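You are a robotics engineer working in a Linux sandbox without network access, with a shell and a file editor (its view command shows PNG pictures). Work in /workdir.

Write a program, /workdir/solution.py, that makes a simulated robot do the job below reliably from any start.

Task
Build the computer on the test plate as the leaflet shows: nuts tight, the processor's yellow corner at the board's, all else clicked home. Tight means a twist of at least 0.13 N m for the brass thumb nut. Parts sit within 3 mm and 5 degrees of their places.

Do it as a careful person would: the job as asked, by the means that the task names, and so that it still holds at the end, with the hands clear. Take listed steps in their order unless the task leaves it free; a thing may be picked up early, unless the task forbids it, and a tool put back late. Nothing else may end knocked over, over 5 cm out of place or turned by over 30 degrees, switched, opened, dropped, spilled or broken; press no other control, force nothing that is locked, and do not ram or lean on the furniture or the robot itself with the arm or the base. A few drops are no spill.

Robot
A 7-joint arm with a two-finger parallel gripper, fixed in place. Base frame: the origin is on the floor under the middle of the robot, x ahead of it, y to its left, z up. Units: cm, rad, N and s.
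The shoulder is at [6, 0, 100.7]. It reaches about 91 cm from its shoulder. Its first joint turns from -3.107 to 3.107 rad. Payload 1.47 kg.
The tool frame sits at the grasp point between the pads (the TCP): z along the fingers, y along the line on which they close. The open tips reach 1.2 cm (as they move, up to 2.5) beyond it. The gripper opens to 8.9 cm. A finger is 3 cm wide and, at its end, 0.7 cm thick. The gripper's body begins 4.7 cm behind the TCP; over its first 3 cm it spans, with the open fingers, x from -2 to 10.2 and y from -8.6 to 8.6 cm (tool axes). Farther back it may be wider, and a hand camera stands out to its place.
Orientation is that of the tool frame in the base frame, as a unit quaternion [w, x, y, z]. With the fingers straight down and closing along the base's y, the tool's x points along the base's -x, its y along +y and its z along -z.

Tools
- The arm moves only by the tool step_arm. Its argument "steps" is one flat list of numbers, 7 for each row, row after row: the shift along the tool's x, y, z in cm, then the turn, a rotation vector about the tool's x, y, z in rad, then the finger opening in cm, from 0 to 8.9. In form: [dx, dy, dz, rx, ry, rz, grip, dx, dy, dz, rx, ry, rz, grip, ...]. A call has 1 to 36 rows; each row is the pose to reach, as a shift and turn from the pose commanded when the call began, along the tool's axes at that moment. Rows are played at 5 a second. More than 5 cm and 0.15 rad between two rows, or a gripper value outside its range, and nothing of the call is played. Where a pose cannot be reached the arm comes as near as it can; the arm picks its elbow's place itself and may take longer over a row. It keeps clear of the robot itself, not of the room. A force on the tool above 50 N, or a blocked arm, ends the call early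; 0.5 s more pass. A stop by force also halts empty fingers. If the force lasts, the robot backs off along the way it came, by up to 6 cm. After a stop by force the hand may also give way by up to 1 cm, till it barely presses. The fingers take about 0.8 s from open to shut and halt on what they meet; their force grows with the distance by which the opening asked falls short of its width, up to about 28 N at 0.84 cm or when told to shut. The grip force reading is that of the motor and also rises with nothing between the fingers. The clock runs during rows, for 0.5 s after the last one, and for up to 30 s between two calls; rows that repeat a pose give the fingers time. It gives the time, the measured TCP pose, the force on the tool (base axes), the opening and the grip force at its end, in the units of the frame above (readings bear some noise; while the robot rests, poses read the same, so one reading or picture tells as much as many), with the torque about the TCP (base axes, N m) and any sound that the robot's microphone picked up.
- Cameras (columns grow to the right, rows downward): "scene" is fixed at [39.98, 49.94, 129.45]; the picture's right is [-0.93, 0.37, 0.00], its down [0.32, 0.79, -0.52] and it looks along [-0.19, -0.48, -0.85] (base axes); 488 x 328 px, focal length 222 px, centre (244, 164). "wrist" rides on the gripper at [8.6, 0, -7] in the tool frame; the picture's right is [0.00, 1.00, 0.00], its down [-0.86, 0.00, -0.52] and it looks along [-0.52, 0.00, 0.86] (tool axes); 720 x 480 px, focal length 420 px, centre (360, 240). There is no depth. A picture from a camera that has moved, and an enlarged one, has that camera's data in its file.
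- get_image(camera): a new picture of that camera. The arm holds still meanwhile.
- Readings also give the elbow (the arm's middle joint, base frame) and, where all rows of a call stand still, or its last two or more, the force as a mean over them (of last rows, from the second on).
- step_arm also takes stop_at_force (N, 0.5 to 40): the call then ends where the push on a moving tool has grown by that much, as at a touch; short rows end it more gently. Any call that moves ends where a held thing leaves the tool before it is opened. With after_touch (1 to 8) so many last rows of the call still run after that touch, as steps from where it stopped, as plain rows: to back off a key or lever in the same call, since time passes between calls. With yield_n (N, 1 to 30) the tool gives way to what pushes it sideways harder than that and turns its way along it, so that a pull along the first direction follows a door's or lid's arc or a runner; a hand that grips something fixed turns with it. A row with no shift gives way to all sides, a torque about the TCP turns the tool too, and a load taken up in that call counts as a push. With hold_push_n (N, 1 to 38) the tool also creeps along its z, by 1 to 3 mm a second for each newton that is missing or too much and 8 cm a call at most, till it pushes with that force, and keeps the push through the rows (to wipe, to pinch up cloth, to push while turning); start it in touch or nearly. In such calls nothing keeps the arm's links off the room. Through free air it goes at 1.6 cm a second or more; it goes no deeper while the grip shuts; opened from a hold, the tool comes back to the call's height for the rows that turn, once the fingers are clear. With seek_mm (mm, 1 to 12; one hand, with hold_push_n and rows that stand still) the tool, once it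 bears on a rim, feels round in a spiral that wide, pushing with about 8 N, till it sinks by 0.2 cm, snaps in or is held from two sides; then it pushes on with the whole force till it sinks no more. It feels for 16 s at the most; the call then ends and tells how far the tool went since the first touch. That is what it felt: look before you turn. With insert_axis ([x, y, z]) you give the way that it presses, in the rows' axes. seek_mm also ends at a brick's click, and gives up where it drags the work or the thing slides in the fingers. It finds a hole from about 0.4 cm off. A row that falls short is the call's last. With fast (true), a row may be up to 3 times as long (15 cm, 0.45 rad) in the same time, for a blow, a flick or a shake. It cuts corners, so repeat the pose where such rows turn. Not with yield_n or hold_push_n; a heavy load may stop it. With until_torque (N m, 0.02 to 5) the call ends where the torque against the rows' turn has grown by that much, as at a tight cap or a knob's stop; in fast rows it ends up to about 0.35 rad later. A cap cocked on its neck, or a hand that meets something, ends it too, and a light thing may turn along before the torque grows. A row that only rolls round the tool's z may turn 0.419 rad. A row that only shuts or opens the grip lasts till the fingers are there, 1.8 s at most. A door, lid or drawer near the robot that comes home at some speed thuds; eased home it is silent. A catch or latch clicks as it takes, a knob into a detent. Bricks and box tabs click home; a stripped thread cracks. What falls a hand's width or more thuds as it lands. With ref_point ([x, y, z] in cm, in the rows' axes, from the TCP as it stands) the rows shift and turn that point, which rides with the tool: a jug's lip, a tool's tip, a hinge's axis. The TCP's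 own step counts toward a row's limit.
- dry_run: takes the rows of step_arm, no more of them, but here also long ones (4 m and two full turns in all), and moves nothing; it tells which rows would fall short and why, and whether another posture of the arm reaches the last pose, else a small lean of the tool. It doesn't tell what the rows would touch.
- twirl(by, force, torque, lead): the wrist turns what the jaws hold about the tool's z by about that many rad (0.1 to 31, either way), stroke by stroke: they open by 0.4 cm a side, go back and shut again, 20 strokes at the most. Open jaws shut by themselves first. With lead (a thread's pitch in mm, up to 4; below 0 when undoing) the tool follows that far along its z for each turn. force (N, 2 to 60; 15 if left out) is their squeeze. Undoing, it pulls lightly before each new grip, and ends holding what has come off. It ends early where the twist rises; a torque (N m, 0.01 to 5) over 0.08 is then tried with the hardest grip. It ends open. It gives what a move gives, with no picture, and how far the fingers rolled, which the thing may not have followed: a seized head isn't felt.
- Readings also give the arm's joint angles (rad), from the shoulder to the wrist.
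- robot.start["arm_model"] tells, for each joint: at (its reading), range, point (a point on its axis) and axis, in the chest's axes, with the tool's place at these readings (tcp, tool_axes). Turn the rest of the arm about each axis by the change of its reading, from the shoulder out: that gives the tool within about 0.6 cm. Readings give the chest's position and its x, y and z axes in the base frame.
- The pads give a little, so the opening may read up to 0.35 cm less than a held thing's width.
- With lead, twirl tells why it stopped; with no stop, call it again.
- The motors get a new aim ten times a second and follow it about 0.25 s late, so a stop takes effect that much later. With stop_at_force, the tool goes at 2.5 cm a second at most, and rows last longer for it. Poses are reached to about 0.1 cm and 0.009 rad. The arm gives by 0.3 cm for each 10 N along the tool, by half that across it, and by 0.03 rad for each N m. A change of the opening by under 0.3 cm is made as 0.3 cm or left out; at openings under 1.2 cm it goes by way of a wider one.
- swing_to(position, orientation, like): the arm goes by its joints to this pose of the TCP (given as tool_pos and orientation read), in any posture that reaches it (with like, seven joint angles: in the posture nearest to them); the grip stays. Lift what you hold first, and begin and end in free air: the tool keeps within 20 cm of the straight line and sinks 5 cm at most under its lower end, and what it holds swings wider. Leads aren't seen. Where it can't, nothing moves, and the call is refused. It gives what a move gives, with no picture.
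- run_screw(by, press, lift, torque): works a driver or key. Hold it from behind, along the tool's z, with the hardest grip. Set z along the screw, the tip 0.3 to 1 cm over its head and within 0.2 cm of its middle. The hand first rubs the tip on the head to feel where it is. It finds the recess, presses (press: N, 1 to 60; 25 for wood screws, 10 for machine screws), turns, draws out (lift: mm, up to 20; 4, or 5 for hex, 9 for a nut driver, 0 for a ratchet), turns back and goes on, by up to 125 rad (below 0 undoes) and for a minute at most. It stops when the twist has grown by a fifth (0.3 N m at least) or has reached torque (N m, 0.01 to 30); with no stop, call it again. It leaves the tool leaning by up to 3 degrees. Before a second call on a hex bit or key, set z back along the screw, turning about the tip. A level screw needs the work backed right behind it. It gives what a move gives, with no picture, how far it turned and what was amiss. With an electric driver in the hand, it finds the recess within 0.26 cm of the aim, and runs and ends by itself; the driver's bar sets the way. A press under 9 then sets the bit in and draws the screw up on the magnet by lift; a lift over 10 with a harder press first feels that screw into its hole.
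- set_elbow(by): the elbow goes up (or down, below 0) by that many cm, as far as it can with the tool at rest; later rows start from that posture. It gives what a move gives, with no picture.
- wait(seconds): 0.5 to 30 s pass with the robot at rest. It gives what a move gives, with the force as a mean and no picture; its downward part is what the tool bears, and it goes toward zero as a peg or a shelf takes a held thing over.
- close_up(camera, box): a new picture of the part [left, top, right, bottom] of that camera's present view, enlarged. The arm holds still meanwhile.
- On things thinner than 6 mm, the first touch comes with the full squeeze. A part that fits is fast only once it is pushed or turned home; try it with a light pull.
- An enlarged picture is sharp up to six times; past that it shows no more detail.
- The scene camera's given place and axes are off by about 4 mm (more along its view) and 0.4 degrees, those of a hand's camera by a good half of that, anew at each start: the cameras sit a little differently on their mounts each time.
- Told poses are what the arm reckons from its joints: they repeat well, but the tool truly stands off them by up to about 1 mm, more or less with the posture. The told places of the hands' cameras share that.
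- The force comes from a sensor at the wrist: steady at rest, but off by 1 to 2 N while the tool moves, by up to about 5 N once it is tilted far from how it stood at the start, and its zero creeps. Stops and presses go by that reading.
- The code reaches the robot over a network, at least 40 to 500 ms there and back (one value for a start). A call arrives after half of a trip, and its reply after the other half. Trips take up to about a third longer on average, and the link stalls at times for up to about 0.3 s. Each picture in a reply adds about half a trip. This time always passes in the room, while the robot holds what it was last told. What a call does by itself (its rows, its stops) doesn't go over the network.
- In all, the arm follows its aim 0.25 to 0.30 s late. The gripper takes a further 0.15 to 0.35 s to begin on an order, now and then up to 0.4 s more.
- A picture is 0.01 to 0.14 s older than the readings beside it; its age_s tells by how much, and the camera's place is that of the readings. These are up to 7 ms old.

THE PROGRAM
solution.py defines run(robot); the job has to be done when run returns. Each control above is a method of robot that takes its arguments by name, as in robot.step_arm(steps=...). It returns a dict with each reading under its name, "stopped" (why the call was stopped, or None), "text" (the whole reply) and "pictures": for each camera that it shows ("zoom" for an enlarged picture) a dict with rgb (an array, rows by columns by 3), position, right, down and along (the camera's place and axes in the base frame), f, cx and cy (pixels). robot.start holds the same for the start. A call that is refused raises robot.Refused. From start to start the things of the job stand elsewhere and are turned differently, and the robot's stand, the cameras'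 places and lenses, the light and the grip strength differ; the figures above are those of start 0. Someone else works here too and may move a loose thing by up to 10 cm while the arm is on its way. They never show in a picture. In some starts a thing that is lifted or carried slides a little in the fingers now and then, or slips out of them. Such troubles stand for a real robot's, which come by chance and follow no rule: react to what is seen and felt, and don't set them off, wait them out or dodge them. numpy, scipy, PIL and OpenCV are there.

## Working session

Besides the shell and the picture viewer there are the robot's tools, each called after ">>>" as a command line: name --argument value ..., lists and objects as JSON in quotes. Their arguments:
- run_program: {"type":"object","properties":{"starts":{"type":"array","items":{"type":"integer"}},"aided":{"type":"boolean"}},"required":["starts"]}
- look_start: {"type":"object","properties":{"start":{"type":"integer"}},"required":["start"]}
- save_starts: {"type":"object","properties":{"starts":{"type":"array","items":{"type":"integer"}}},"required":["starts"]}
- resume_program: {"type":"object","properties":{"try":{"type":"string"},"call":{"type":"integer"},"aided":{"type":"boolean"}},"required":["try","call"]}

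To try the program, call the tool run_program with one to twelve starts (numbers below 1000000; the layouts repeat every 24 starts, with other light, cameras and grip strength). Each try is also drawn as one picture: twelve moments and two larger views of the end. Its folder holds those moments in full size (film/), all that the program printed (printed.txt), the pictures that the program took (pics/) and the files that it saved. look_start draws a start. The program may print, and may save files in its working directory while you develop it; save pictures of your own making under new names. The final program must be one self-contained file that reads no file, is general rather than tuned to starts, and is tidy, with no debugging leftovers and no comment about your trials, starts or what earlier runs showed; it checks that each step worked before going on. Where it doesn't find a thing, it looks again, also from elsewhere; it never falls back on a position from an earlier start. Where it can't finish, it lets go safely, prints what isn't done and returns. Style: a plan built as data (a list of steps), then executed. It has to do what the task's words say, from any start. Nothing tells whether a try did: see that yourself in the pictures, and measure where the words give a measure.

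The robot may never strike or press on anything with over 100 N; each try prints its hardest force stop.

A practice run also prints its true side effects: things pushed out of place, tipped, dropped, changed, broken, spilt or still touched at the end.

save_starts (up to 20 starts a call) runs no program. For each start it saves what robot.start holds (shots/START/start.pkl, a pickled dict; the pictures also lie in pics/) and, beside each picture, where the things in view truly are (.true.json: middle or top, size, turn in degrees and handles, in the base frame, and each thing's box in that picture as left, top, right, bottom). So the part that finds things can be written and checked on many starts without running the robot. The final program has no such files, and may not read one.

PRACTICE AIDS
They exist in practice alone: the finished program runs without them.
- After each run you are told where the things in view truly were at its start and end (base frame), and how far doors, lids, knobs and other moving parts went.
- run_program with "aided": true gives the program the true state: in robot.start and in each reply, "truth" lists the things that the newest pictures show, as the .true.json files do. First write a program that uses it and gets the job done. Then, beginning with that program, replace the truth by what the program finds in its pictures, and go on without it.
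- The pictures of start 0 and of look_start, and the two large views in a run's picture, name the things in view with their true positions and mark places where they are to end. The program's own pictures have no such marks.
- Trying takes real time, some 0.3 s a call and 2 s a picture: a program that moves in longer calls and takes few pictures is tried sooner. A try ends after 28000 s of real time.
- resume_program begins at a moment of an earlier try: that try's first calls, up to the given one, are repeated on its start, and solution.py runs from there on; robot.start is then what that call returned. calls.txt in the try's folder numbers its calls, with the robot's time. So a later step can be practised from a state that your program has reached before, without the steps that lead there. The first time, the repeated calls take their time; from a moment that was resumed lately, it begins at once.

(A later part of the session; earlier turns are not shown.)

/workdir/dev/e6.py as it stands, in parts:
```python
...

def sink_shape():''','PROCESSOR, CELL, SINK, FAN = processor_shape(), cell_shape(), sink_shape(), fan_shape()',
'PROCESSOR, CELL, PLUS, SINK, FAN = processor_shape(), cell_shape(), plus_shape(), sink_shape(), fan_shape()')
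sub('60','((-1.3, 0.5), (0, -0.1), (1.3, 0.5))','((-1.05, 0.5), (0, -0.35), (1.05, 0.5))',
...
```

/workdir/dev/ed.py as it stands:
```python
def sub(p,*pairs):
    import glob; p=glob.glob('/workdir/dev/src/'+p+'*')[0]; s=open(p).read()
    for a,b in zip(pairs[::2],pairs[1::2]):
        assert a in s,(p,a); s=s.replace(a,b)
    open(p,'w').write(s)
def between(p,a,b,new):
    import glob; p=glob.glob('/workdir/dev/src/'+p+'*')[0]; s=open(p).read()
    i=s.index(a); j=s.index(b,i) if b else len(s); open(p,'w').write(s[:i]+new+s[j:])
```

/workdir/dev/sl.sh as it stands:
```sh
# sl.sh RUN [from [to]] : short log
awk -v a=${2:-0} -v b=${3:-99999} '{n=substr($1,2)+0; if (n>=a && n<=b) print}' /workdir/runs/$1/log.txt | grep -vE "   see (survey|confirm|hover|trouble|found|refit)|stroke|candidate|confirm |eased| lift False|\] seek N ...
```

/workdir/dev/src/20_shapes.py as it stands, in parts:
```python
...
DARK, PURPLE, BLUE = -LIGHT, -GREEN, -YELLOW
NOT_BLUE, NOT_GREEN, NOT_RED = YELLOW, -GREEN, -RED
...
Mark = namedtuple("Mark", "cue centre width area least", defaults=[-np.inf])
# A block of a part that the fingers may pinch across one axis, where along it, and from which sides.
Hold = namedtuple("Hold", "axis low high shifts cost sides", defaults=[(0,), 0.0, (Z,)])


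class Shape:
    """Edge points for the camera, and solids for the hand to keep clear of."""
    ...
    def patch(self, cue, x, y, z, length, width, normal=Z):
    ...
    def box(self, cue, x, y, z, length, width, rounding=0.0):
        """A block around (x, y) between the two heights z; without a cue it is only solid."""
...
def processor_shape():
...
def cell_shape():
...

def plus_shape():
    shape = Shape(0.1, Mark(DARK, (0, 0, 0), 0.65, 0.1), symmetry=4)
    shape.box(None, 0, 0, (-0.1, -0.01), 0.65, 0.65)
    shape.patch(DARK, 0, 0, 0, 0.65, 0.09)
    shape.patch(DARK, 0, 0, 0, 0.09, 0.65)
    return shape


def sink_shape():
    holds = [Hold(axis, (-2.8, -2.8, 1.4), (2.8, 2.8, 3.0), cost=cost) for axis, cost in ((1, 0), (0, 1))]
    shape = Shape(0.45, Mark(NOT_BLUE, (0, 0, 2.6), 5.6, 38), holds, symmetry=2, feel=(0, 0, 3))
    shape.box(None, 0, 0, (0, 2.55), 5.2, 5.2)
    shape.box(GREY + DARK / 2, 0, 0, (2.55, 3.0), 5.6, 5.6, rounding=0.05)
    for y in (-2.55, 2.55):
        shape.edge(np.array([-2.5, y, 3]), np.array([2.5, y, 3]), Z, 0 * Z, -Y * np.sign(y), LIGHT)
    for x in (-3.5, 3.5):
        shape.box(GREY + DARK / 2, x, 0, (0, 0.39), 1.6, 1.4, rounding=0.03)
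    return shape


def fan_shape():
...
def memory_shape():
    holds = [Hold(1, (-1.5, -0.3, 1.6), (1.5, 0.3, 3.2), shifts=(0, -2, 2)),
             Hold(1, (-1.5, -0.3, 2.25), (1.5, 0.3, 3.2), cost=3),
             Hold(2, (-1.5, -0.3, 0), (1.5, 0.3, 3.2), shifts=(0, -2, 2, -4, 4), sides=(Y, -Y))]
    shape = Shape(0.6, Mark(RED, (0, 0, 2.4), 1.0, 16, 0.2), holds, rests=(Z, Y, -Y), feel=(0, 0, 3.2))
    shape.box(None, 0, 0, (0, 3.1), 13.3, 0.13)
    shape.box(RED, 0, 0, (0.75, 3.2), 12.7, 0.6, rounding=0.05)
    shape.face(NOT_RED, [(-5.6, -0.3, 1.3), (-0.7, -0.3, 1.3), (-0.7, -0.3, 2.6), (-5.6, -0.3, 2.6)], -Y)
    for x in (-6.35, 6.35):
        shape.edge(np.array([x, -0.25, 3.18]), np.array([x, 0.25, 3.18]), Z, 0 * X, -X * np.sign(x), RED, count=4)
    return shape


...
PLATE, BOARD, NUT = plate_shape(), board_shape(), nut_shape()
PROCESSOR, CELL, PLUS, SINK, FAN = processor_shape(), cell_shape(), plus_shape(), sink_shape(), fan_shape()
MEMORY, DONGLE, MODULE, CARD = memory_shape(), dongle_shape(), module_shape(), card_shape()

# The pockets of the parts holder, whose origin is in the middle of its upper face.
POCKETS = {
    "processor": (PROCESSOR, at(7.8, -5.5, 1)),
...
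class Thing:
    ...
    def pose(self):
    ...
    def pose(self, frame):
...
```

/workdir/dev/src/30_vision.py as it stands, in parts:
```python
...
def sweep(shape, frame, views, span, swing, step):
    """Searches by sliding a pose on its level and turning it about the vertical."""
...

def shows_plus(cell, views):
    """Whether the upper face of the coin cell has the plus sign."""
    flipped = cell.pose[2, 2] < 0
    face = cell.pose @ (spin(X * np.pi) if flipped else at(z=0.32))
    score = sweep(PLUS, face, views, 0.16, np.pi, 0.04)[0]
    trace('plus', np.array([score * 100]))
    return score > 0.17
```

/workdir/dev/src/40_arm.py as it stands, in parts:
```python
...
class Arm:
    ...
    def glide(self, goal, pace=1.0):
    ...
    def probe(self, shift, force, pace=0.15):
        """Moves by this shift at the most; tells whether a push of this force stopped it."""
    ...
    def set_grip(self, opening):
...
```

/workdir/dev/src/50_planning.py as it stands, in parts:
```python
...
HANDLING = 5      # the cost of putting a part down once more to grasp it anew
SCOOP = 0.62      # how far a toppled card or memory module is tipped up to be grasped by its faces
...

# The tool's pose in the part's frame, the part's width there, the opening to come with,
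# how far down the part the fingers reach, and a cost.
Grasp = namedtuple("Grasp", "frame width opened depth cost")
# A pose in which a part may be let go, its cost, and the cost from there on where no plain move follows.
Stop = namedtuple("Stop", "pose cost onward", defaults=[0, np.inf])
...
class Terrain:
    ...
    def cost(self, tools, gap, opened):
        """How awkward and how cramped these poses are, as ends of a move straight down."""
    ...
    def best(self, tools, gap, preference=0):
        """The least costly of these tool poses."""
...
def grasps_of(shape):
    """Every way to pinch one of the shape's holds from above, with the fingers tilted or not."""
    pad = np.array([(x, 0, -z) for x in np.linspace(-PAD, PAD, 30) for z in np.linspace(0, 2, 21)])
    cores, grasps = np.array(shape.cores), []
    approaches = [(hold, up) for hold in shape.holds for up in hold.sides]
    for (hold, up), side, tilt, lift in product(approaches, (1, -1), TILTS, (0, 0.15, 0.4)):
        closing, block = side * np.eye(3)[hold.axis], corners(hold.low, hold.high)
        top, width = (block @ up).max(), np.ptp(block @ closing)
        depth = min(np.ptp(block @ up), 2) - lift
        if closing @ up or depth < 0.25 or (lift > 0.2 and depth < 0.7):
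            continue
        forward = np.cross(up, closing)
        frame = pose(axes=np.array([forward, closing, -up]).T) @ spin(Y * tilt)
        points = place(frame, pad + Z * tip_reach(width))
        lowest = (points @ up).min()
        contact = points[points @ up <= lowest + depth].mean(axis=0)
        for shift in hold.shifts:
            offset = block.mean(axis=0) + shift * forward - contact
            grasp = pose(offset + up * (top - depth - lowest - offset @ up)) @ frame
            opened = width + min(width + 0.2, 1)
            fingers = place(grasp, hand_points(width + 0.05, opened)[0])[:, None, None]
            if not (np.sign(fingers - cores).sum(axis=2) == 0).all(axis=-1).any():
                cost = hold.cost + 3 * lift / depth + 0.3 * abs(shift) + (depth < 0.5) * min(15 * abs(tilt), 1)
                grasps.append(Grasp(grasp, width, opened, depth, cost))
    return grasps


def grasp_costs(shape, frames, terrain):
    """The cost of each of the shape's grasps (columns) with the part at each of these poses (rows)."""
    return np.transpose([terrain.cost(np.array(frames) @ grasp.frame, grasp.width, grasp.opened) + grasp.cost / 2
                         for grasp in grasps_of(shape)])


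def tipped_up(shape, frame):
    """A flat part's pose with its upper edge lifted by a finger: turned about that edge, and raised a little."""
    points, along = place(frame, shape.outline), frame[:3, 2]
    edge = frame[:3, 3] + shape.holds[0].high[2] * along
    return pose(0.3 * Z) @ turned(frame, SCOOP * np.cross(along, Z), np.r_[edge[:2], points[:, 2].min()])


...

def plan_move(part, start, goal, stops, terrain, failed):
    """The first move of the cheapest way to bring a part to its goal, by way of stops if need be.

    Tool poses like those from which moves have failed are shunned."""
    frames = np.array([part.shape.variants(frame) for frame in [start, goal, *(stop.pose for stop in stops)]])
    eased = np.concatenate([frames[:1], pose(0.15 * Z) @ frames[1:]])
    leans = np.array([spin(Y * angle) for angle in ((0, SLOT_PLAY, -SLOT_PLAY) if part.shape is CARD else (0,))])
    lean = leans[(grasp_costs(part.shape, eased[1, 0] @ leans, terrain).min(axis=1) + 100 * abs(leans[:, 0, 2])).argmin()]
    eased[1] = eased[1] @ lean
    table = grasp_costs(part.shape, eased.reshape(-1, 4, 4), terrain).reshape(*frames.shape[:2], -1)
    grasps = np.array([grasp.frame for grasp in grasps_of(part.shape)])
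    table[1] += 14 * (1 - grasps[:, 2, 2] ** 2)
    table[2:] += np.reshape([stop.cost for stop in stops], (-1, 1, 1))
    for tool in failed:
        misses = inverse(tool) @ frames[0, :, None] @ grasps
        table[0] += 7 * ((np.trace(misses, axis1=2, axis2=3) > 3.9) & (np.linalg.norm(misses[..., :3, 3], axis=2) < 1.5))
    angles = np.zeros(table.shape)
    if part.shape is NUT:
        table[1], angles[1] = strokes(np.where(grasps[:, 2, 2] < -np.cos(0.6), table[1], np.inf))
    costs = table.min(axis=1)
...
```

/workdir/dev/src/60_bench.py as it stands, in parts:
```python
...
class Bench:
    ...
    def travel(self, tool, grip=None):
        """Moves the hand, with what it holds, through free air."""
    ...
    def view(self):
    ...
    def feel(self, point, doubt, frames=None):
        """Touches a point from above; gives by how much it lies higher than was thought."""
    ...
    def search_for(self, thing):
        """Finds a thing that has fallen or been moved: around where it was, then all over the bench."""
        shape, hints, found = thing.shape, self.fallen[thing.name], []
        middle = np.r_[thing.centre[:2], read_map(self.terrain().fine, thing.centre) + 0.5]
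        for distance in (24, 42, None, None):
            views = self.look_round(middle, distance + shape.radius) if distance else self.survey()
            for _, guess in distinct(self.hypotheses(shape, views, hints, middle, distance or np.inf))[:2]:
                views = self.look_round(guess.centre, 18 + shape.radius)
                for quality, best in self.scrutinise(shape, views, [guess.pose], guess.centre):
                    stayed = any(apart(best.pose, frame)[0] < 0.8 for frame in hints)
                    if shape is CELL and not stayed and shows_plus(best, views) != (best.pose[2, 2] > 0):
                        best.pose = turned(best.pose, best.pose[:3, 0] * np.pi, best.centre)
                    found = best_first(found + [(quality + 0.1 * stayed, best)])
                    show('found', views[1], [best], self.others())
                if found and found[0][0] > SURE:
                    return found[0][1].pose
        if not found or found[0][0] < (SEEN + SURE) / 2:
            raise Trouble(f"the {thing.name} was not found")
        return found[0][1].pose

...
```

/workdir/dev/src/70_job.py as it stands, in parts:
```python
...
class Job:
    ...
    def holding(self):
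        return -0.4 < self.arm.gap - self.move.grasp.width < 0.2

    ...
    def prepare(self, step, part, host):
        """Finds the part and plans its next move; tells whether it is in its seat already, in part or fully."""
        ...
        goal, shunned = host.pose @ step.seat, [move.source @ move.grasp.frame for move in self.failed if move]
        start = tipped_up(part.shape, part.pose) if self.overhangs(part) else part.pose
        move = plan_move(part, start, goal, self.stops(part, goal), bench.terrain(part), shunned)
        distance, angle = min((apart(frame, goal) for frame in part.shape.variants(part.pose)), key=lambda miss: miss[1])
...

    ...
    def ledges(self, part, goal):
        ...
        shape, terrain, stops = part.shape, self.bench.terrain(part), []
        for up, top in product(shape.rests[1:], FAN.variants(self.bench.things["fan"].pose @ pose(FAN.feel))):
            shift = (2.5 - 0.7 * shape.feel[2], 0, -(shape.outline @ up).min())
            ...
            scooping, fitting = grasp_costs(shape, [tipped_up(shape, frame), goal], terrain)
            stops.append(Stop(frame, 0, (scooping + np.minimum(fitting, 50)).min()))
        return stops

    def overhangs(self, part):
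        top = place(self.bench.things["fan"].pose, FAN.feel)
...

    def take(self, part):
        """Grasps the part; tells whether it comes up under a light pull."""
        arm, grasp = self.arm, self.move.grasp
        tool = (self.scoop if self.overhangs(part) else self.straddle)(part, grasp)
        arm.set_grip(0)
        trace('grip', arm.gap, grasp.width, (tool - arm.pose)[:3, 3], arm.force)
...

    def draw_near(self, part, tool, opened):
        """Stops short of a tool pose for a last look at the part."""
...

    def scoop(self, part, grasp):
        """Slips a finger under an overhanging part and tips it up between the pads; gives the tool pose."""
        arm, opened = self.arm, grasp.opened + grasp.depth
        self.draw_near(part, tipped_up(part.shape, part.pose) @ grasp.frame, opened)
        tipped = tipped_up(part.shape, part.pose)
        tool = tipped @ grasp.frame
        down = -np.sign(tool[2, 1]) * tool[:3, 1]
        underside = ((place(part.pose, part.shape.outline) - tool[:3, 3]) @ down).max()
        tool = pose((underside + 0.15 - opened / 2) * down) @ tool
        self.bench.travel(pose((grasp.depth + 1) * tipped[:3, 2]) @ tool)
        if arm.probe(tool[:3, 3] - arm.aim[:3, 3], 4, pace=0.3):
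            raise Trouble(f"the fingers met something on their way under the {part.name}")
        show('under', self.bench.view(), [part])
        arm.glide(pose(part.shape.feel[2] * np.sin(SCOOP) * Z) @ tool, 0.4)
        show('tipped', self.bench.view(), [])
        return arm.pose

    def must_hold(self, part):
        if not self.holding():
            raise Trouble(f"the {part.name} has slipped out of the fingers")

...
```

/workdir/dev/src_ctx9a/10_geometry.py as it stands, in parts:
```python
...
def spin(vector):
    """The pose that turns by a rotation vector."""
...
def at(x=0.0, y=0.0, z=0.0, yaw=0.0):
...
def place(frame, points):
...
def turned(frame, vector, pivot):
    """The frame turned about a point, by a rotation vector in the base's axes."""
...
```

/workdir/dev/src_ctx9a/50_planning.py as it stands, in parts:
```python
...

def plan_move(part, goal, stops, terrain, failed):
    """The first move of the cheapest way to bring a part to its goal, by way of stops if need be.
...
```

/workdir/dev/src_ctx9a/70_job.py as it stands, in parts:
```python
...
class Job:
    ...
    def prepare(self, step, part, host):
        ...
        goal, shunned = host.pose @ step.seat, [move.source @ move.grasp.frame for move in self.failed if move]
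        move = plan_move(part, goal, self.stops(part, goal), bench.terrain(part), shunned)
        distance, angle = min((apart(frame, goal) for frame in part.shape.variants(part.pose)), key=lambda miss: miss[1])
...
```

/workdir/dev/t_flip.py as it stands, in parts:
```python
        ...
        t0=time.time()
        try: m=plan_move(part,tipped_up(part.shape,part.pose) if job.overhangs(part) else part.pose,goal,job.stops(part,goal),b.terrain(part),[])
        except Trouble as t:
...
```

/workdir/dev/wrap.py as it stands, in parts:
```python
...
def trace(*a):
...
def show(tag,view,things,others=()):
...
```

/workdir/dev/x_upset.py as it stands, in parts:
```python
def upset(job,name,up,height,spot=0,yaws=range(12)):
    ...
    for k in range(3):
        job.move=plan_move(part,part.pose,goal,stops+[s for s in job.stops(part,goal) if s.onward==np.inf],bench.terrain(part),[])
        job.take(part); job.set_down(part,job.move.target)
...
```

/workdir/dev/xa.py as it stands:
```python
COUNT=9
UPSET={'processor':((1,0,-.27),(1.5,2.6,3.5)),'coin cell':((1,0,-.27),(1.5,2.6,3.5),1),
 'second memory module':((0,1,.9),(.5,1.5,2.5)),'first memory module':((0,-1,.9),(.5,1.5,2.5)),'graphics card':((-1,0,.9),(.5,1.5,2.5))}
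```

```bash
cd /workdir/dev; ls /workdir/runs/040_start15/v08[2-4]*; awk '$1>=825 && $1<=839' /workdir/runs/040_start15/mycalls.txt | cut -c1-200; grep "^\[82[49]\|^\[83" /workdir/runs/040_start15/log.txt | cut -c1-160; python3 vm.py 2 1 040_start15:824r 835u 837t 839t
```

```text
/workdir/runs/040_start15/v0821_refit.jpg
/workdir/runs/040_start15/v0824_refit.jpg
/workdir/runs/040_start15/v0829_refit.jpg
/workdir/runs/040_start15/v0835_under.jpg
/workdir/runs/040_start15/v0837_tipped.jpg
/workdir/runs/040_start15/v0839_trouble.jpg
/workdir/runs/040_start15/v0846_refit.jpg
825 1564.5 step_arm n=4 {} p=[44.69, 31.63, 98.08] F=[-0.5, -0.8, 0.6] T=[0.06, -0.02, -0.01] g=2.28/0.1 q=[ 0.68 -0.21  0.01  2.46  0.02  0.34 -0.01] []
826 1566.4 swing_to n=0 {} p=[42.74, 33.94, 98.01] F=[-0.3, -0.6, 0.4] T=[0.01, -0.01, -0.02] g=2.28/0.1 q=[ 0.73 -0.22 -0.01  2.65 -0.12 -0.11 -0.82] []
827 1569.5 step_arm n=7 {} p=[47.9, 38.7, 85.63] F=[-0.4, -0.3, 0.7] T=[-0.03, 0.05, -0.02] g=2.28/0.1 q=[ 0.94  0.29 -0.08  2.21 -1.9   0.55  0.93] []
828 1570.4 step_arm n=1 {} p=[47.87, 38.66, 85.62] F=[-0.33, -0.58, 0.85] T=[-0.01, 0.05, 0.01] g=2.28/0.0 q=[ 0.94  0.29 -0.08  2.21 -1.9   0.55  0.93] []
830 1572.8 step_arm n=6 {} p=[47.83, 38.73, 93.06] F=[-0.2, -1.7, 0.5] T=[0.1, 0.01, 0.06] g=2.28/0.0 q=[ 0.61  0.19 -0.02  2.07 -2.15 -0.14  1.14] []
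831 1576.2 swing_to n=0 {} p=[49.38, 38.48, 93.04] F=[-0.4, -0.3, 0.2] T=[0.0, -0.03, -0.04] g=2.28/0.1 q=[ 0.76  0.15 -0.04  2.42 -0.04 -0.25 -0.91] []
832 1578.1 step_arm n=6 {} p=[50.49, 39.44, 84.42] F=[-0.6, -0.6, 0.5] T=[0.0, 0.0, 0.0] g=2.28/0.1 q=[ 1.75  0.79 -0.77  2.19  0.99 -0.36 -1.41] []
833 1579.0 step_arm n=1 {} p=[50.42, 39.46, 84.29] F=[-0.41, -0.4, 0.17] T=[0.02, -0.03, 0.01] g=2.28/0.1 q=[ 1.75  0.8  -0.77  2.19  0.99 -0.36 -1.41] []
834 1581.2 step_arm n=8 {'stop_at_force': 4} p=[51.95, 39.52, 82.99] F=[0.0, -0.1, 0.4] T=[-0.03, 0.04, -0.03] g=2.28/0.1 q=[ 1.65  0.82 -0.71  2.15  0.93 -0.39 -1.38] []
836 1583.3 step_arm n=6 {} p=[51.95, 39.51, 84.82] F=[-0.3, -0.8, 0.5] T=[0.02, 0.05, 0.02] g=2.28/0.2 q=[ 1.69  0.78 -0.75  2.17  0.93 -0.36 -1.41] []
838 1585.0 step_arm n=2 {} p=[51.94, 39.52, 84.81] F=[-0.18, -0.88, 0.23] T=[0.04, 0.02, 0.05] g=0.0/22.7 q=[ 1.69  0.78 -0.75  2.17  0.93 -0.36 -1.41] []
[824 1555] refit second memory module 1.000
[824 1555]    see refit second memory module (56.25,39.70,81.51|-89.0 t89.9)  true-est=[ 0.05  0.03 -0.11] yaw=-89.0 tilt=90
[824 1555] plan second memory module to 0 cost 9.513 2.033 ahead 0.000 direct 11.546
[824 1555] move [60.49  0.71 82.74 -0.48 -0.83  0.95] [59.55  0.74 81.42  0.11 -0.09  0.84] 0.600 True 0.000 False
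[829 1570] refit second memory module 0.979
[829 1570]    see refit second memory module (56.13,39.79,81.50|-88.3 t89.9)  true-est=[ 0.17 -0.05 -0.1 ] yaw=-89.0 tilt=90
[835 1581]    see under second memory module (56.13,39.79,81.50|-88.3 t89.9)  true-est=[ 0.17 -0.05 -0.1 ] yaw=-89.0 tilt=90
[838 1585] grip 0.000 0.600 [ 0.01 -0.01  0.01] [-0.18 -0.88  0.23]
[838 1585] TROUBLE second memory module the second memory module is not between the fingers as it should be
[839 1585]    see trouble second memory module (56.13,39.79,81.50|-88.3 t89.9)  true-est=[ 1.17  0.05 -0.1 ] yaw=-85.0 tilt=90
4 (1440, 960)
```

View /workdir/view/a.png

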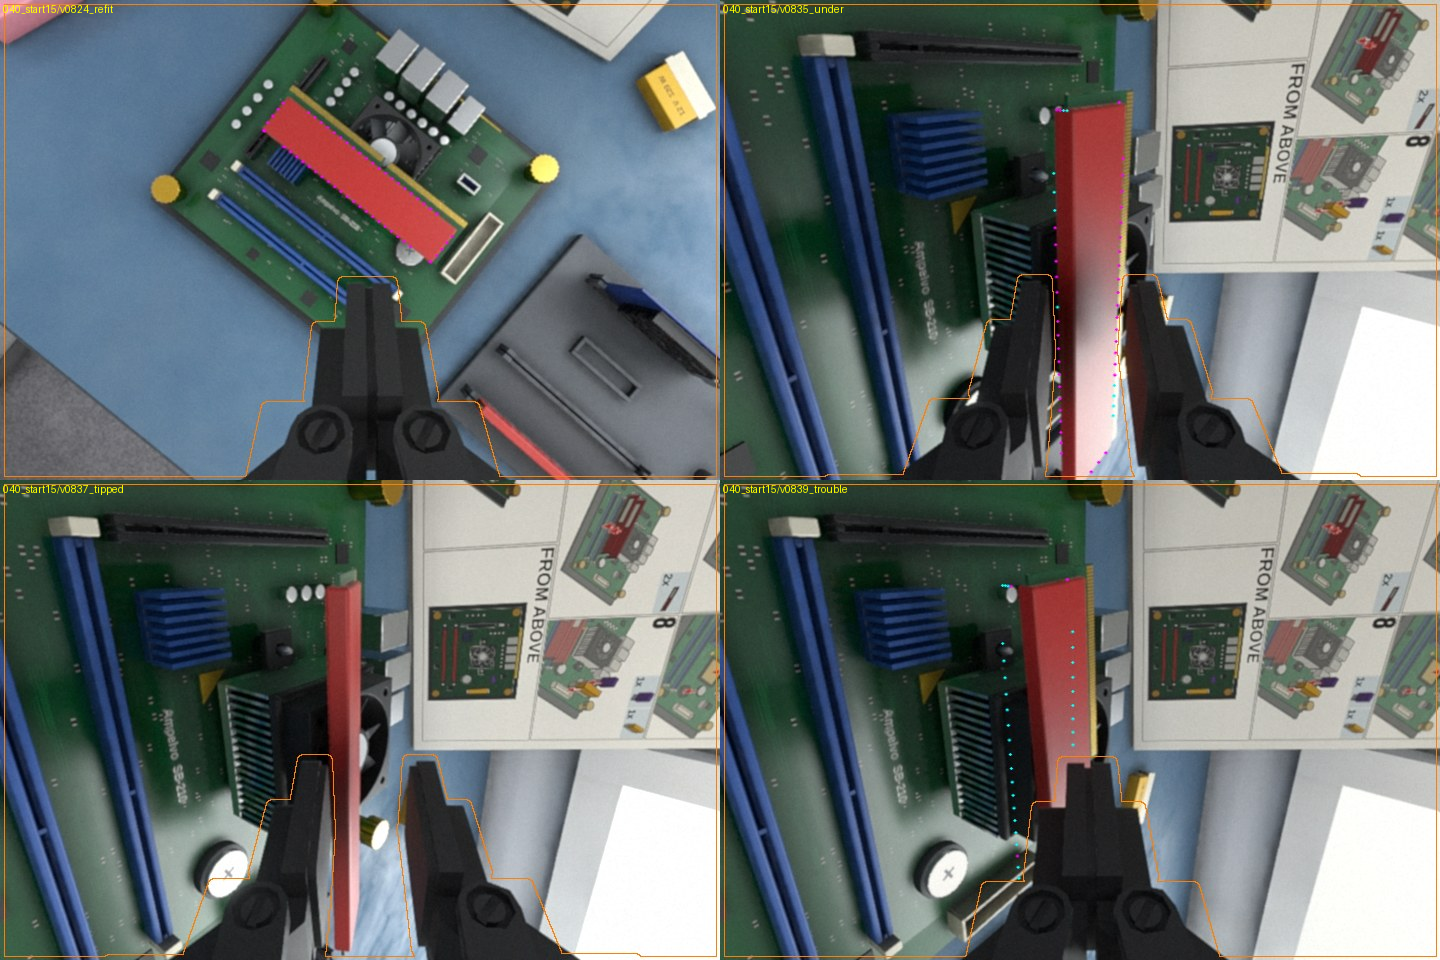

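```bash
cd /workdir/dev; cat > e41.py <<'E'
from ed import *
sub('20','''# A block of a part that the fingers may pinch across one axis, where along it, and from which sides.
Hold = namedtuple("Hold", "axis low high shifts cost sides", defaults=[(0,), 0.0, (Z,)])
''','''# A block of a part that the fingers may pinch across one axis, where along it, from which sides,
# and by how much the opening may then read less than the block's width.
Hold = namedtuple("Hold", "axis low high shifts cost sides slack", defaults=[(0,), 0.0, (Z,), 0.4])
''','''shifts=(0, -2, 2, -4, 4), sides=(Y, -Y))]''','''shifts=(0, -2, 2, -4, 4), sides=(Y, -Y), slack=1)]''',
'''rests=(Z, Y, -Y), feel''','''rests=(Z, Y, -Y), feel''')
sub('50','''# The tool's pose in the part's frame, the part's width there, the opening to come with,
# how far down the part the fingers reach, and a cost.
Grasp = namedtuple("Grasp", "frame width opened depth cost")''','''# The tool's pose in the part's frame, the part's width there with its slack, the opening to come with,
# how far down the part the fingers reach, and a cost.
Grasp = namedtuple("Grasp", "frame width slack opened depth cost")''',
'Grasp(grasp, width, opened, depth, cost)','Grasp(grasp, width, hold.slack, opened, depth, cost)',
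'def plan_move(part, start, goal','def plan_move(part, goal','for frame in [start, goal,','for frame in [part.pose, goal,',
'''def grasp_costs(shape, frames, terrain):
    """The cost of each of the shape's grasps (columns) with the part at each of these poses (rows)."""
''','''def grasp_costs(shape, frames, terrain):
    """The cost of each of the shape's grasps (columns) with the part at each of these poses (rows)."""
''',
'''    table[1] += 14''','''    if is_toppled(part):
        scooping = grasp_costs(part.shape, [tipped_up(part.shape, part.pose)], terrain)
        table[0] = np.where(abs(grasps[:, 2, 1]) < 0.5, scooping, table[0])
    table[1] += 14''',
'''def tipped_up(''','''def is_toppled(part):
    return part.shape in (MEMORY, CARD) and abs(part.pose[2, 2]) < 0.3


def tipped_up(''')
sub('70','''        start = tipped_up(part.shape, part.pose) if self.overhangs(part) else part.pose
        move = plan_move(part, start, goal,''','''        move = plan_move(part, goal,''',
'return -0.4 < self.arm.gap','return -self.move.grasp.slack < self.arm.gap',
'''        tool = (self.scoop if self.overhangs(part) else self.straddle)(part, grasp)
''','''        tool = (self.scoop if is_toppled(part) and abs(grasp.frame[2, 1]) < 0.5 else self.straddle)(part, grasp)
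''',
'''.pose @ pose(FAN.feel))):''','''.pose @ at(z=1.4))):''')
between('70','    def overhangs','    def take(','')
between('70','    def scoop(','    def must_hold','''    def scoop(self, part, grasp):
        """Slips a finger under a part's overhanging edge and tips it up between the pads; gives the tool pose."""
        arm, opened = self.arm, grasp.opened + grasp.depth
        self.draw_near(part, tipped_up(part.shape, part.pose) @ grasp.frame, opened)
        tipped = tipped_up(part.shape, part.pose)
        tool, back = tipped @ grasp.frame, tipped[:3, 2]
        down = -np.sign(tool[2, 1]) * tool[:3, 1]
        underside = ((place(part.pose, part.shape.outline) - tool[:3, 3]) @ down).max()
        self.bench.travel(pose((underside + 0.12 - opened / 2) * down + (grasp.depth + 1) * back) @ tool)
        arm.probe(-(grasp.depth + 1.4) * back, 3, pace=0.2)
        show('under', self.bench.view(), [part])
        trace('under', arm.stopped, (arm.pose - tool)[:3, 3] @ back)
        arm.glide(pose(0.1 * back + grasp.depth * np.sin(SCOOP) * Z) @ arm.aim, 0.3)
        arm.set_grip(0)
        show('tipped', self.bench.view(), [])
        trace('shut', arm.gap, arm.force)
        arm.glide(pose(part.shape.feel[2] * np.sin(SCOOP) * Z) @ arm.aim, 0.4)
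        return arm.pose

''')
E
python3 e41.py; sed -i 's/plan_move(part,tipped_up(part.shape,part.pose) if job.overhangs(part) else part.pose,goal/plan_move(part,goal/; s/plan_move(part,part.pose,goal/plan_move(part,goal/' x_upset.py t_flip.py t_flip2.py
python3 build.py dev resume=040_start15:723 x_upset.py xa.py
```

```text
1951 lines
```

>>> resume_program --try "040_start15" --call 723 --aided true

```text
start 15: the program ran to its end; ended at 2356 s after 505 calls; force stops 0; side effects: none; picture: runs/041_start15/film.png
truly, at the start (base frame, cm): test plate middle [54.6, 40.3, 75.5], turned -90.0 degrees; motherboard middle [53.4, 71.6, 78.1], turned -111.0 degrees; processor middle [48.0, 6.4, 76.0], turned -92.0 degrees; brass thumb nut middle [39.6, 36.0, 75.0], turned -151.0 degrees; coin cell middle [54.0, 6.2, 76.0], turned -92.0 degrees; heat sink middle [32.8, 18.8, 75.5], turned -64.0 degrees; processor fan middle [35.1, 5.4, 74.7], turned -78.0 degrees; red memory module middle [47.7, 17.4, 76.4], turned -92.0 degrees; red memory module middle [51.7, 17.3, 76.4], turned -92.0 degrees; yellow power module middle [75.4, 25.8, 74.6], turned -21.0 degrees; purple licence dongle middle [59.7, 6.0, 76.9], turned -92.0 degrees; blue graphics card middle [59.6, 17.0, 77.7], turned 178.0 degrees; parts holder middle [53.8, 14.0, 75.3], turned -92.0 degrees; sensor pack middle [50.5, -4.7, 75.1], turned -88.0 degrees; fuse pack middle [43.8, -4.7, 74.9], turned -94.0 degrees; bulb pack middle [57.2, -4.7, 75.0], turned -92.0 degrees
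truly, at the end (base frame, cm): test plate middle [54.6, 40.2, 75.5], turned -90.0 degrees; motherboard middle [54.5, 40.2, 77.6], turned -90.0 degrees; brass thumb nut middle [46.2, 30.7, 77.2], turned -64.0 degrees; brass thumb nut middle [46.0, 49.7, 77.2], turned -18.0 degrees; coin cell middle [53.3, 34.2, 76.8], turned 27.0 degrees; heat sink middle [56.5, 39.7, 78.5], turned -90.0 degrees; processor fan middle [56.5, 39.7, 80.4], turned -90.0 degrees; red memory module middle [47.8, 40.1, 78.4], turned 91.0 degrees; red memory module middle [50.2, 40.1, 78.0], turned -89.0 degrees; blue graphics card middle [59.6, 17.0, 77.7], turned 178.0 degrees; parts holder middle [53.8, 14.0, 75.3], turned -92.0 degrees; board rest middle [53.4, 71.6, 75.2], turned -111.0 degrees; leaflet middle [80.9, 53.4, 87.3], turned -82.0 degrees
truly, parts that move: spares box inner wall turns from 90 (shut) to 0 (open) degrees: 0 at the start, 0 to 0 on the way, 0 at the end
second memory module [([36.4, 38.8, 74.3], 90)]
first memory module [([36.0, 37.6, 74.3], 90)]
GAVE UP first memory module the first memory module could not be fitted
end 2356.3
```

```bash
cd /workdir/dev; sh sl.sh 041_start15 | grep -vE "refit|scrutin|LOST|feel|pushed|seek" | cut -c1-150
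```

```text
[727 1380] plan second memory module to 36 cost 0.512 6.891 ahead 0.000 direct inf
[735 1396] grip 0.650 0.600 [ 0.02  0.01 -0.03] [0.14 0.32 0.35]
[744 1419] UPSET second memory module (36.00,38.00,76.56|-30.0 t48.0)
[762 1451] plan second memory module to 0 cost 3.375 0.528 ahead 0.000 direct 3.903
[762 1451] move [47.53  0.88 79.28  0.19 -0.82 -1.34] [59.71  0.74 80.59  0.    0.   -2.3 ] 0.600 True 0.000 False
[766 1463] TROUBLE second memory module the second memory module is no longer where it was
[795 1500]    see FOUND second memory module (37.06,40.23,74.34|-26.1 t90.0)  true-est=[ 0.05  0.01 -0.04] yaw=-26.0 tilt=90
[795 1500] plan second memory module to 51 cost 0.816 0.580 ahead 10.947 direct inf
[795 1500] move [49.26  0.91 76.64 -0.   -0.    1.78] [62.75  0.68 83.7   0.    0.    0.9 ] 3.200 False 0.000 False
[808 1531] grip 3.200 3.200 [-0.01 -0.    0.01] [-0.17 -0.7   0.76]
[824 1556] plan second memory module to 51 cost 0.768 0.743 ahead 9.548 direct 11.588
[824 1556] move [65.34  0.73 83.68 -0.06  0.06  0.85] [65.35  0.73 83.68 -0.06  0.06  0.85] 3.200 False 0.000 False
[838 1584] grip 3.200 3.200 [ 0.03 -0.03 -0.01] [-0.69 -0.5   0.73]
[852 1604] plan second memory module to 0 cost 9.562 2.033 ahead 0.000 direct 11.595
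[852 1604] move [60.16  0.72 81.42 -0.84 -1.33  1.01] [59.56  0.74 81.42  0.11 -0.09  0.84] 0.600 True 0.000 False
[863 1633]    see under second memory module (56.14,39.78,81.42|-88.9 t89.9)  true-est=[ 0.06 -0.05 -0.02] yaw=-90.0 tilt=90
[863 1633] under None -0.406
[866 1636] shut 0.750 [-0.37 -0.48  1.9 ]
[867 1638] grip 0.650 0.600 [0. 0. 0.] [-0.6 -0.7 -0.4]
[869 1644] REFUSED
[872 1650] held second memory module 1.524 [ 0.05 -0.    0.07] [-1.63 -2.14  7.42] 0.650 [1.34 1.52 1.45 1.26 1.09]
[874 1652] held second memory module 1.483 [ 0.   -0.    0.32] [ 2.26  2.46 16.51] 0.650 [1.43 1.38 1.47 1.48 1.21]
[877 1658] lowered True [ 0.03 -0.01  0.21] [-0.24 -0.27  0.99]
[878 1662]    ! ['heard: snap']
[885 1670] SEATED second memory module 0.984 [-0.01  0.01  0.  ] [-0. -0.  0.] 1
[885 1670] STATE 885 10
[889 1677] plan first memory module to 18 cost 0.510 6.830 ahead 0.000 direct inf
[897 1691] grip 0.610 0.600 [-0.01 -0.07  0.05] [-1.07 -0.36  0.85]
[899 1696] REFUSED
[906 1714] UPSET first memory module (36.00,38.00,76.56|150.0 t48.0)
[924 1742] plan first memory module to 0 cost 3.891 0.362 ahead 0.000 direct 4.253
[924 1742] move [46.64  0.87 79.27  0.23 -0.81 -1.29] [59.29  0.79 80.6   0.    0.    0.79] 0.600 True 0.000 False
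[928 1753] TROUBLE first memory module the first memory module is no longer where it was
[957 1792]    see FOUND first memory module (36.66,39.10,74.34|-24.6 t90.0)  true-est=[ 0.01 -0.04 -0.04] yaw=155.0 tilt=90
[957 1792] plan first memory module to 51 cost 0.829 0.580 ahead 9.896 direct inf
[957 1792] move [48.13  0.9  76.65 -0.   -0.    1.81] [62.74  0.68 83.71  0.    0.    0.9 ] 3.200 False 0.000 False
[970 1821] grip 3.200 3.200 [0.06 0.01 0.  ] [-0.24 -0.73  0.59]
[986 1846] plan first memory module to 51 cost 0.754 0.743 ahead 9.894 direct 11.556
[986 1846] move [65.39  0.73 83.68 -0.06  0.06  0.85] [65.35  0.73 83.68 -0.06  0.06  0.85] 3.200 False 0.000 False
[1000 1874] grip 3.200 3.200 [ 0.   -0.05 -0.01] [-0.19 -0.46  0.68]
[1014 1896] plan first memory module to 0 cost 9.525 2.023 ahead 0.000 direct 11.548
[1014 1896] move [60.17  0.72 81.42 -0.83 -1.33  1.01] [57.71  0.76 81.43  0.1  -0.09  0.82] 0.600 True 0.000 False
[1025 1923]    see under first memory module (56.14,39.86,81.42|-88.7 t89.9)  true-est=[ 0.06 -0.12 -0.03] yaw=91.0 tilt=90
[1025 1923] under None -0.414
[1028 1926] shut 0.710 [-0.09 -0.5   1.67]
[1029 1928] grip 0.650 0.600 [0. 0. 0.] [ 0.1 -0.9  0.2]
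[1031 1934] REFUSED
[1034 1940] held first memory module 1.721 [ 0.   -0.   -0.06] [-2.54  0.5   9.28] 0.650 [1.69 1.72 1.65 1.41 1.36]
[1036 1941] held first memory module 1.668 [ 0.05 -0.02 -0.24] [-4.13  0.26 13.29] 0.650 [1.67 1.64 1.55 1.4  1.53]
[1039 1946] lowered True [-0.09  0.05  0.75] [-0.08 -0.51  0.84]
[1043 1969] TROUBLE first memory module the first memory module did not go in
[1049 1978] held first memory module 1.438 [ 0.03 -0.04 -0.22] [ 0.22 -9.17 -1.3 ] 0.650 [1.44 1.34 1.29 1.21 1.05]
[1051 1979] held first memory module 1.428 [-0.   -0.04 -0.1 ] [  0.93 -11.6   -1.51] 0.650 [1.42 1.43 1.37 1.27 1.24]
[1054 1985] lowered True [-0.09  0.07  0.4 ] [-0.02 -0.18  0.79]
[1059 2015] TROUBLE first memory module the first memory module did not go in
[1065 2022] held first memory module 1.703 [-0.01 -0.01 -0.01] [-0.93 -4.79  5.56] 0.650 [1.66 1.7  1.58 1.49 1.23]
[1067 2024] held first memory module 1.603 [ 0.02 -0.03 -0.18] [  0.01 -12.43   6.89] 0.650 [1.6  1.58 1.42 1.39 1.23]
[1070 2029] lowered True [-0.04  0.04  0.47] [-0.74 -0.7   0.42]
[1074 2060] TROUBLE first memory module the first memory module did not go in
[1117 2131]    see FOUND first memory module (58.11,40.20,81.42|-77.4 t89.9)  true-est=[ 0.05  0.05 -0.02] yaw=102.0 tilt=90
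[1117 2131] plan first memory module to 51 cost 1.083 0.744 ahead 10.900 direct inf
[1117 2131] move [66.23  0.72 83.69 -0.07  0.04  1.07] [65.39  0.73 83.68 -0.06  0.06  0.85] 3.200 False 0.000 False
[1130 2163] grip 3.200 3.200 [ 0.06  0.02 -0.03] [-0.56 -0.37  0.66]
[1144 2185] plan first memory module to 51 cost 0.748 0.744 ahead 10.897 direct 12.850
[1144 2185] move [65.45  0.74 83.69 -0.07  0.06  0.86] [65.39  0.73 83.68 -0.06  0.06  0.85] 3.200 False 0.000 False
[1158 2213] grip 3.200 3.200 [ 0.01 -0.04 -0.02] [-0.68 -0.8   0.78]
[1172 2233] plan first memory module to 0 cost 9.586 2.748 ahead 0.000 direct 12.334
[1172 2233] move [60.12  0.72 81.43 -0.78 -1.36 -2.09] [57.72  0.76 81.49  0.13 -0.12 -2.33] 0.600 True 0.000 False
[1183 2266]    see under first memory module (56.15,39.76,81.42|-88.9 t89.8)  true-est=[ 0.05  0.07 -0.02] yaw=91.0 tilt=90
[1183 2266] under None -0.405
[1186 2270] shut 0.710 [-0.26 -0.7   1.36]
[1187 2272] grip 0.680 0.600 [0. 0. 0.] [-0.5 -0.8  0. ]
[1193 2284] held first memory module 1.588 [-0.    0.01  0.19] [ 1.25 -3.64  1.83] 0.650 [1.52 1.59 1.56 1.48 1.43]
[1195 2286] held first memory module 1.786 [0.02 0.02 0.03] [ 6.08 19.62  2.45] 0.650 [1.53 1.57 1.79 1.47 1.43]
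[1198 2291] lowered True [-0.03  0.05  0.6 ] [-0.44 -0.57  1.21]
[1222 2353] TROUBLE first memory module the first memory module did not click
[1225 2356] GAVE UP the first memory module could not be fitted
[1225 2356] END cpu 152.864 pics 83 MB 373
```

```bash
cd /workdir/dev; cat > e42.py <<'E'
from ed import *
between('20','def plus_shape','def sink_shape','''def print_shape(cue, sizes, symmetry):
    shape = Shape(max(sizes[0]) / 7, Mark(cue, (0, 0, 0), 0, 0), symmetry=symmetry)
    shape.box(None, 0, 0, (-0.1, -0.01), 0.65, 0.65)
    for length, width in sizes:
        shape.patch(cue, 0, 0, 0, length, width)
    return shape


''')
sub('20','''PROCESSOR, CELL, PLUS, SINK, FAN = processor_shape(), cell_shape(), plus_shape(), sink_shape(), fan_shape()
''','''PROCESSOR, CELL, SINK, FAN = processor_shape(), cell_shape(), sink_shape(), fan_shape()
''','''
# The pockets of the parts holder''','''
# Parts whose two faces differ only by a print: the print, where it is, how far it may be turned,
# the contrast that it has at least, and the part's axis about which the faces change places.
PRINTS = {
    CELL: (print_shape(DARK, [(0.65, 0.09), (0.09, 0.65)], 4), at(z=0.32), np.pi, 0.17, X),
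    MEMORY: (print_shape(NOT_RED, [(4.9, 1.3)], 2), at(-3.15, -0.3, 1.95) @ spin(X * np.pi / 2), 0, 0.4, Z),
}

# The pockets of the parts holder''')
between('30','def shows_plus',None,'''def by_print(thing, views):
    """Of the two poses in which a lying part has the same outline, the one that its upper face bears out."""
    sign, where, swing, least, axis = PRINTS[thing.shape]
    frames = thing.pose, turned(thing.pose, thing.pose[:3, :3] @ axis * np.pi, thing.centre)
    face_down, face_up = sorted(frames, key=lambda frame: (frame @ where)[2, 2])
    trace('print', np.array([100 * sweep(sign, face_up @ where, views, 0.16, swing, 0.04)[0]]))
    return face_up if sweep(sign, face_up @ where, views, 0.16, swing, 0.04)[0] > least else face_down
''')
sub('60','''                    if shape is CELL and not stayed and shows_plus(best, views) != (best.pose[2, 2] > 0):
                        best.pose = turned(best.pose, best.pose[:3, 0] * np.pi, best.centre)
''','''                    if shape in PRINTS and not stayed:
                        best.pose = by_print(best, views)
''')
sub('70','Stop(frame, 0, (scooping + np.minimum(fitting, 50)).min())','Stop(frame, 0, HANDLING + (scooping + np.minimum(fitting, 50)).min())')
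E
python3 e42.py; python3 build.py dev resume=041_start15:885 x_upset.py xa.py
```

```text
1958 lines
```

>>> resume_program --try "041_start15" --call 885 --aided true

```text
start 15: the program ran to its end; ended at 1958 s after 157 calls; force stops 0; side effects: mb memory0 is still touched; picture: runs/042_start15/film.png
truly, at the start (base frame, cm): test plate middle [54.6, 40.3, 75.5], turned -90.0 degrees; motherboard middle [53.4, 71.6, 78.1], turned -111.0 degrees; processor middle [48.0, 6.4, 76.0], turned -92.0 degrees; brass thumb nut middle [39.6, 36.0, 75.0], turned -151.0 degrees; coin cell middle [54.0, 6.2, 76.0], turned -92.0 degrees; heat sink middle [32.8, 18.8, 75.5], turned -64.0 degrees; processor fan middle [35.1, 5.4, 74.7], turned -78.0 degrees; red memory module middle [47.7, 17.4, 76.4], turned -92.0 degrees; red memory module middle [51.7, 17.3, 76.4], turned -92.0 degrees; yellow power module middle [75.4, 25.8, 74.6], turned -21.0 degrees; purple licence dongle middle [59.7, 6.0, 76.9], turned -92.0 degrees; blue graphics card middle [59.6, 17.0, 77.7], turned 178.0 degrees; parts holder middle [53.8, 14.0, 75.3], turned -92.0 degrees; sensor pack middle [50.5, -4.7, 75.1], turned -88.0 degrees; fuse pack middle [43.8, -4.7, 74.9], turned -94.0 degrees; bulb pack middle [57.2, -4.7, 75.0], turned -92.0 degrees
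truly, at the end (base frame, cm): test plate middle [54.6, 40.2, 75.5], turned -90.0 degrees; motherboard middle [54.5, 40.2, 77.6], turned -90.0 degrees; brass thumb nut middle [63.0, 49.8, 77.2], turned -87.0 degrees; heat sink middle [56.5, 39.7, 78.5], turned -90.0 degrees; processor fan middle [56.5, 39.7, 80.4], turned -90.0 degrees; red memory module middle [54.4, 40.0, 88.7], turned 91.0 degrees; red memory module middle [50.3, 40.3, 78.5], turned -89.0 degrees; yellow power module middle [75.4, 25.8, 74.6], turned -21.0 degrees; blue graphics card middle [59.6, 17.0, 77.7], turned 178.0 degrees; parts holder middle [53.8, 14.0, 75.3], turned -92.0 degrees; leaflet middle [80.9, 53.4, 87.3], turned -82.0 degrees; board rest middle [53.4, 71.6, 75.2], turned -111.0 degrees
truly, parts that move: spares box inner wall turns from 90 (shut) to 0 (open) degrees: 0 at the start, 0 to 0 on the way, 0 at the end; spares box front wall turns from 90 (shut) to 0 (open) degrees: -0 at the start, -0 to -0 on the way, -0 at the end
first memory module [([36.0, 37.5, 74.3], 90)]
GAVE UP first memory module the first memory module could not be fitted
end 1957.9
```

```bash
cd /workdir/dev; sh sl.sh 042_start15 | grep -vE "refit|scrutin|LOST|feel|pushed|seek" | cut -c1-150
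```

```text
[889 1676] plan first memory module to 18 cost 0.510 6.830 ahead 0.000 direct inf
[897 1691] grip 0.610 0.600 [-0.01 -0.05 -0.02] [-0.76 -0.32  0.89]
[899 1696] REFUSED
[906 1714] UPSET first memory module (36.00,38.00,76.56|150.0 t48.0)
[924 1743] plan first memory module to 0 cost 3.849 0.477 ahead 0.000 direct 4.326
[924 1743] move [46.49  0.86 79.34  0.21 -0.81 -1.26] [59.23  0.79 80.7   0.05 -0.05  0.79] 0.600 True 0.000 False
[928 1754] TROUBLE first memory module the first memory module is no longer where it was
[956 1794] print [80.59]
[957 1794]    see FOUND first memory module (36.53,38.96,74.34|159.0 t90.0)  true-est=[ 0.05  0.03 -0.04] yaw=159.0 tilt=90
[957 1794] plan first memory module to 55 cost 0.853 0.580 ahead 15.101 direct inf
[957 1794] move [47.97  0.9  76.64 -0.   -0.    1.88] [62.73  0.68 83.71  0.    0.    0.9 ] 3.200 False 0.000 False
[971 1825] grip 3.160 3.200 [-0.03 -0.01 -0.01] [-0.14 -0.37  0.81]
[987 1850] plan first memory module to 0 cost 9.625 2.265 ahead 0.000 direct 11.890
[987 1850] move [60.11  0.72 81.41 -0.79 -1.36 -2.1 ] [57.95  0.77 81.47 -0.12  0.12  0.81] 0.600 True 0.000 False
[998 1883]    see under first memory module (56.16,39.76,81.40|90.7 t89.9)  true-est=[ 0.44 -0.04 -0.01] yaw=92.0 tilt=90
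[998 1883] under stopped in row 13: the force on the tool changed by as much as was asked; the commanded pose now lies on the row's line, as far along
[1001 1886] shut 0.680 [-0.49 -0.84  1.68]
[1002 1888] grip 0.680 0.600 [0. 0. 0.] [-0.6 -0.8 -0.3]
[1004 1894] REFUSED
[1006 1904]    ! ['out of reach, approached as far as the arm can: row 11 (row 11: joint 6, 7 at its end (1 is at the shoulder); ']
[1006 1904] TROUBLE first memory module the arm was stopped on its way: it fell short
[1009 1907]    ! ['out of reach, approached as far as the arm can: row 7 (row 7: joint 6, 7 at its end (1 is at the shoulder); sh']
[1010 1909] REFUSED
[1011 1910]    ! ['out of reach, approached as far as the arm can: row 2 (row 2: joint 6, 7 at its end (1 is at the shoulder); sh']
[1011 1910] TROUBLE first memory module the arm was stopped on its way: it fell short
[1014 1914]    ! ['out of reach, approached as far as the arm can: row 7 (row 7: joint 6, 7 at its end (1 is at the shoulder); sh']
[1015 1915] REFUSED
[1016 1917]    ! ['out of reach, approached as far as the arm can: row 2 (row 2: joint 6, 7 at its end (1 is at the shoulder); sh']
[1016 1917] TROUBLE first memory module the arm was stopped on its way: it fell short
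[1019 1920]    ! ['out of reach, approached as far as the arm can: row 7 (row 7: joint 6, 7 at its end (1 is at the shoulder); sh']
[1020 1922] REFUSED
[1022 1934] TROUBLE first memory module the arm was stopped on its way: stopped in row 23: the arm was blocked (forearm on something outside); the com
[1026 1941] TROUBLE first memory module the arm was stopped on its way: stopped in row 5: the arm was blocked (forearm on something outside); the comm
[1030 1947] TROUBLE first memory module the arm was stopped on its way: stopped in row 5: the arm was blocked (forearm on something outside); the comm
[1034 1954] TROUBLE first memory module the arm was stopped on its way: stopped in row 5: the arm was blocked (forearm on something outside); the comm
[1037 1958] GAVE UP the first memory module could not be fitted
[1037 1958] END cpu 47.179 pics 29 MB 359
```

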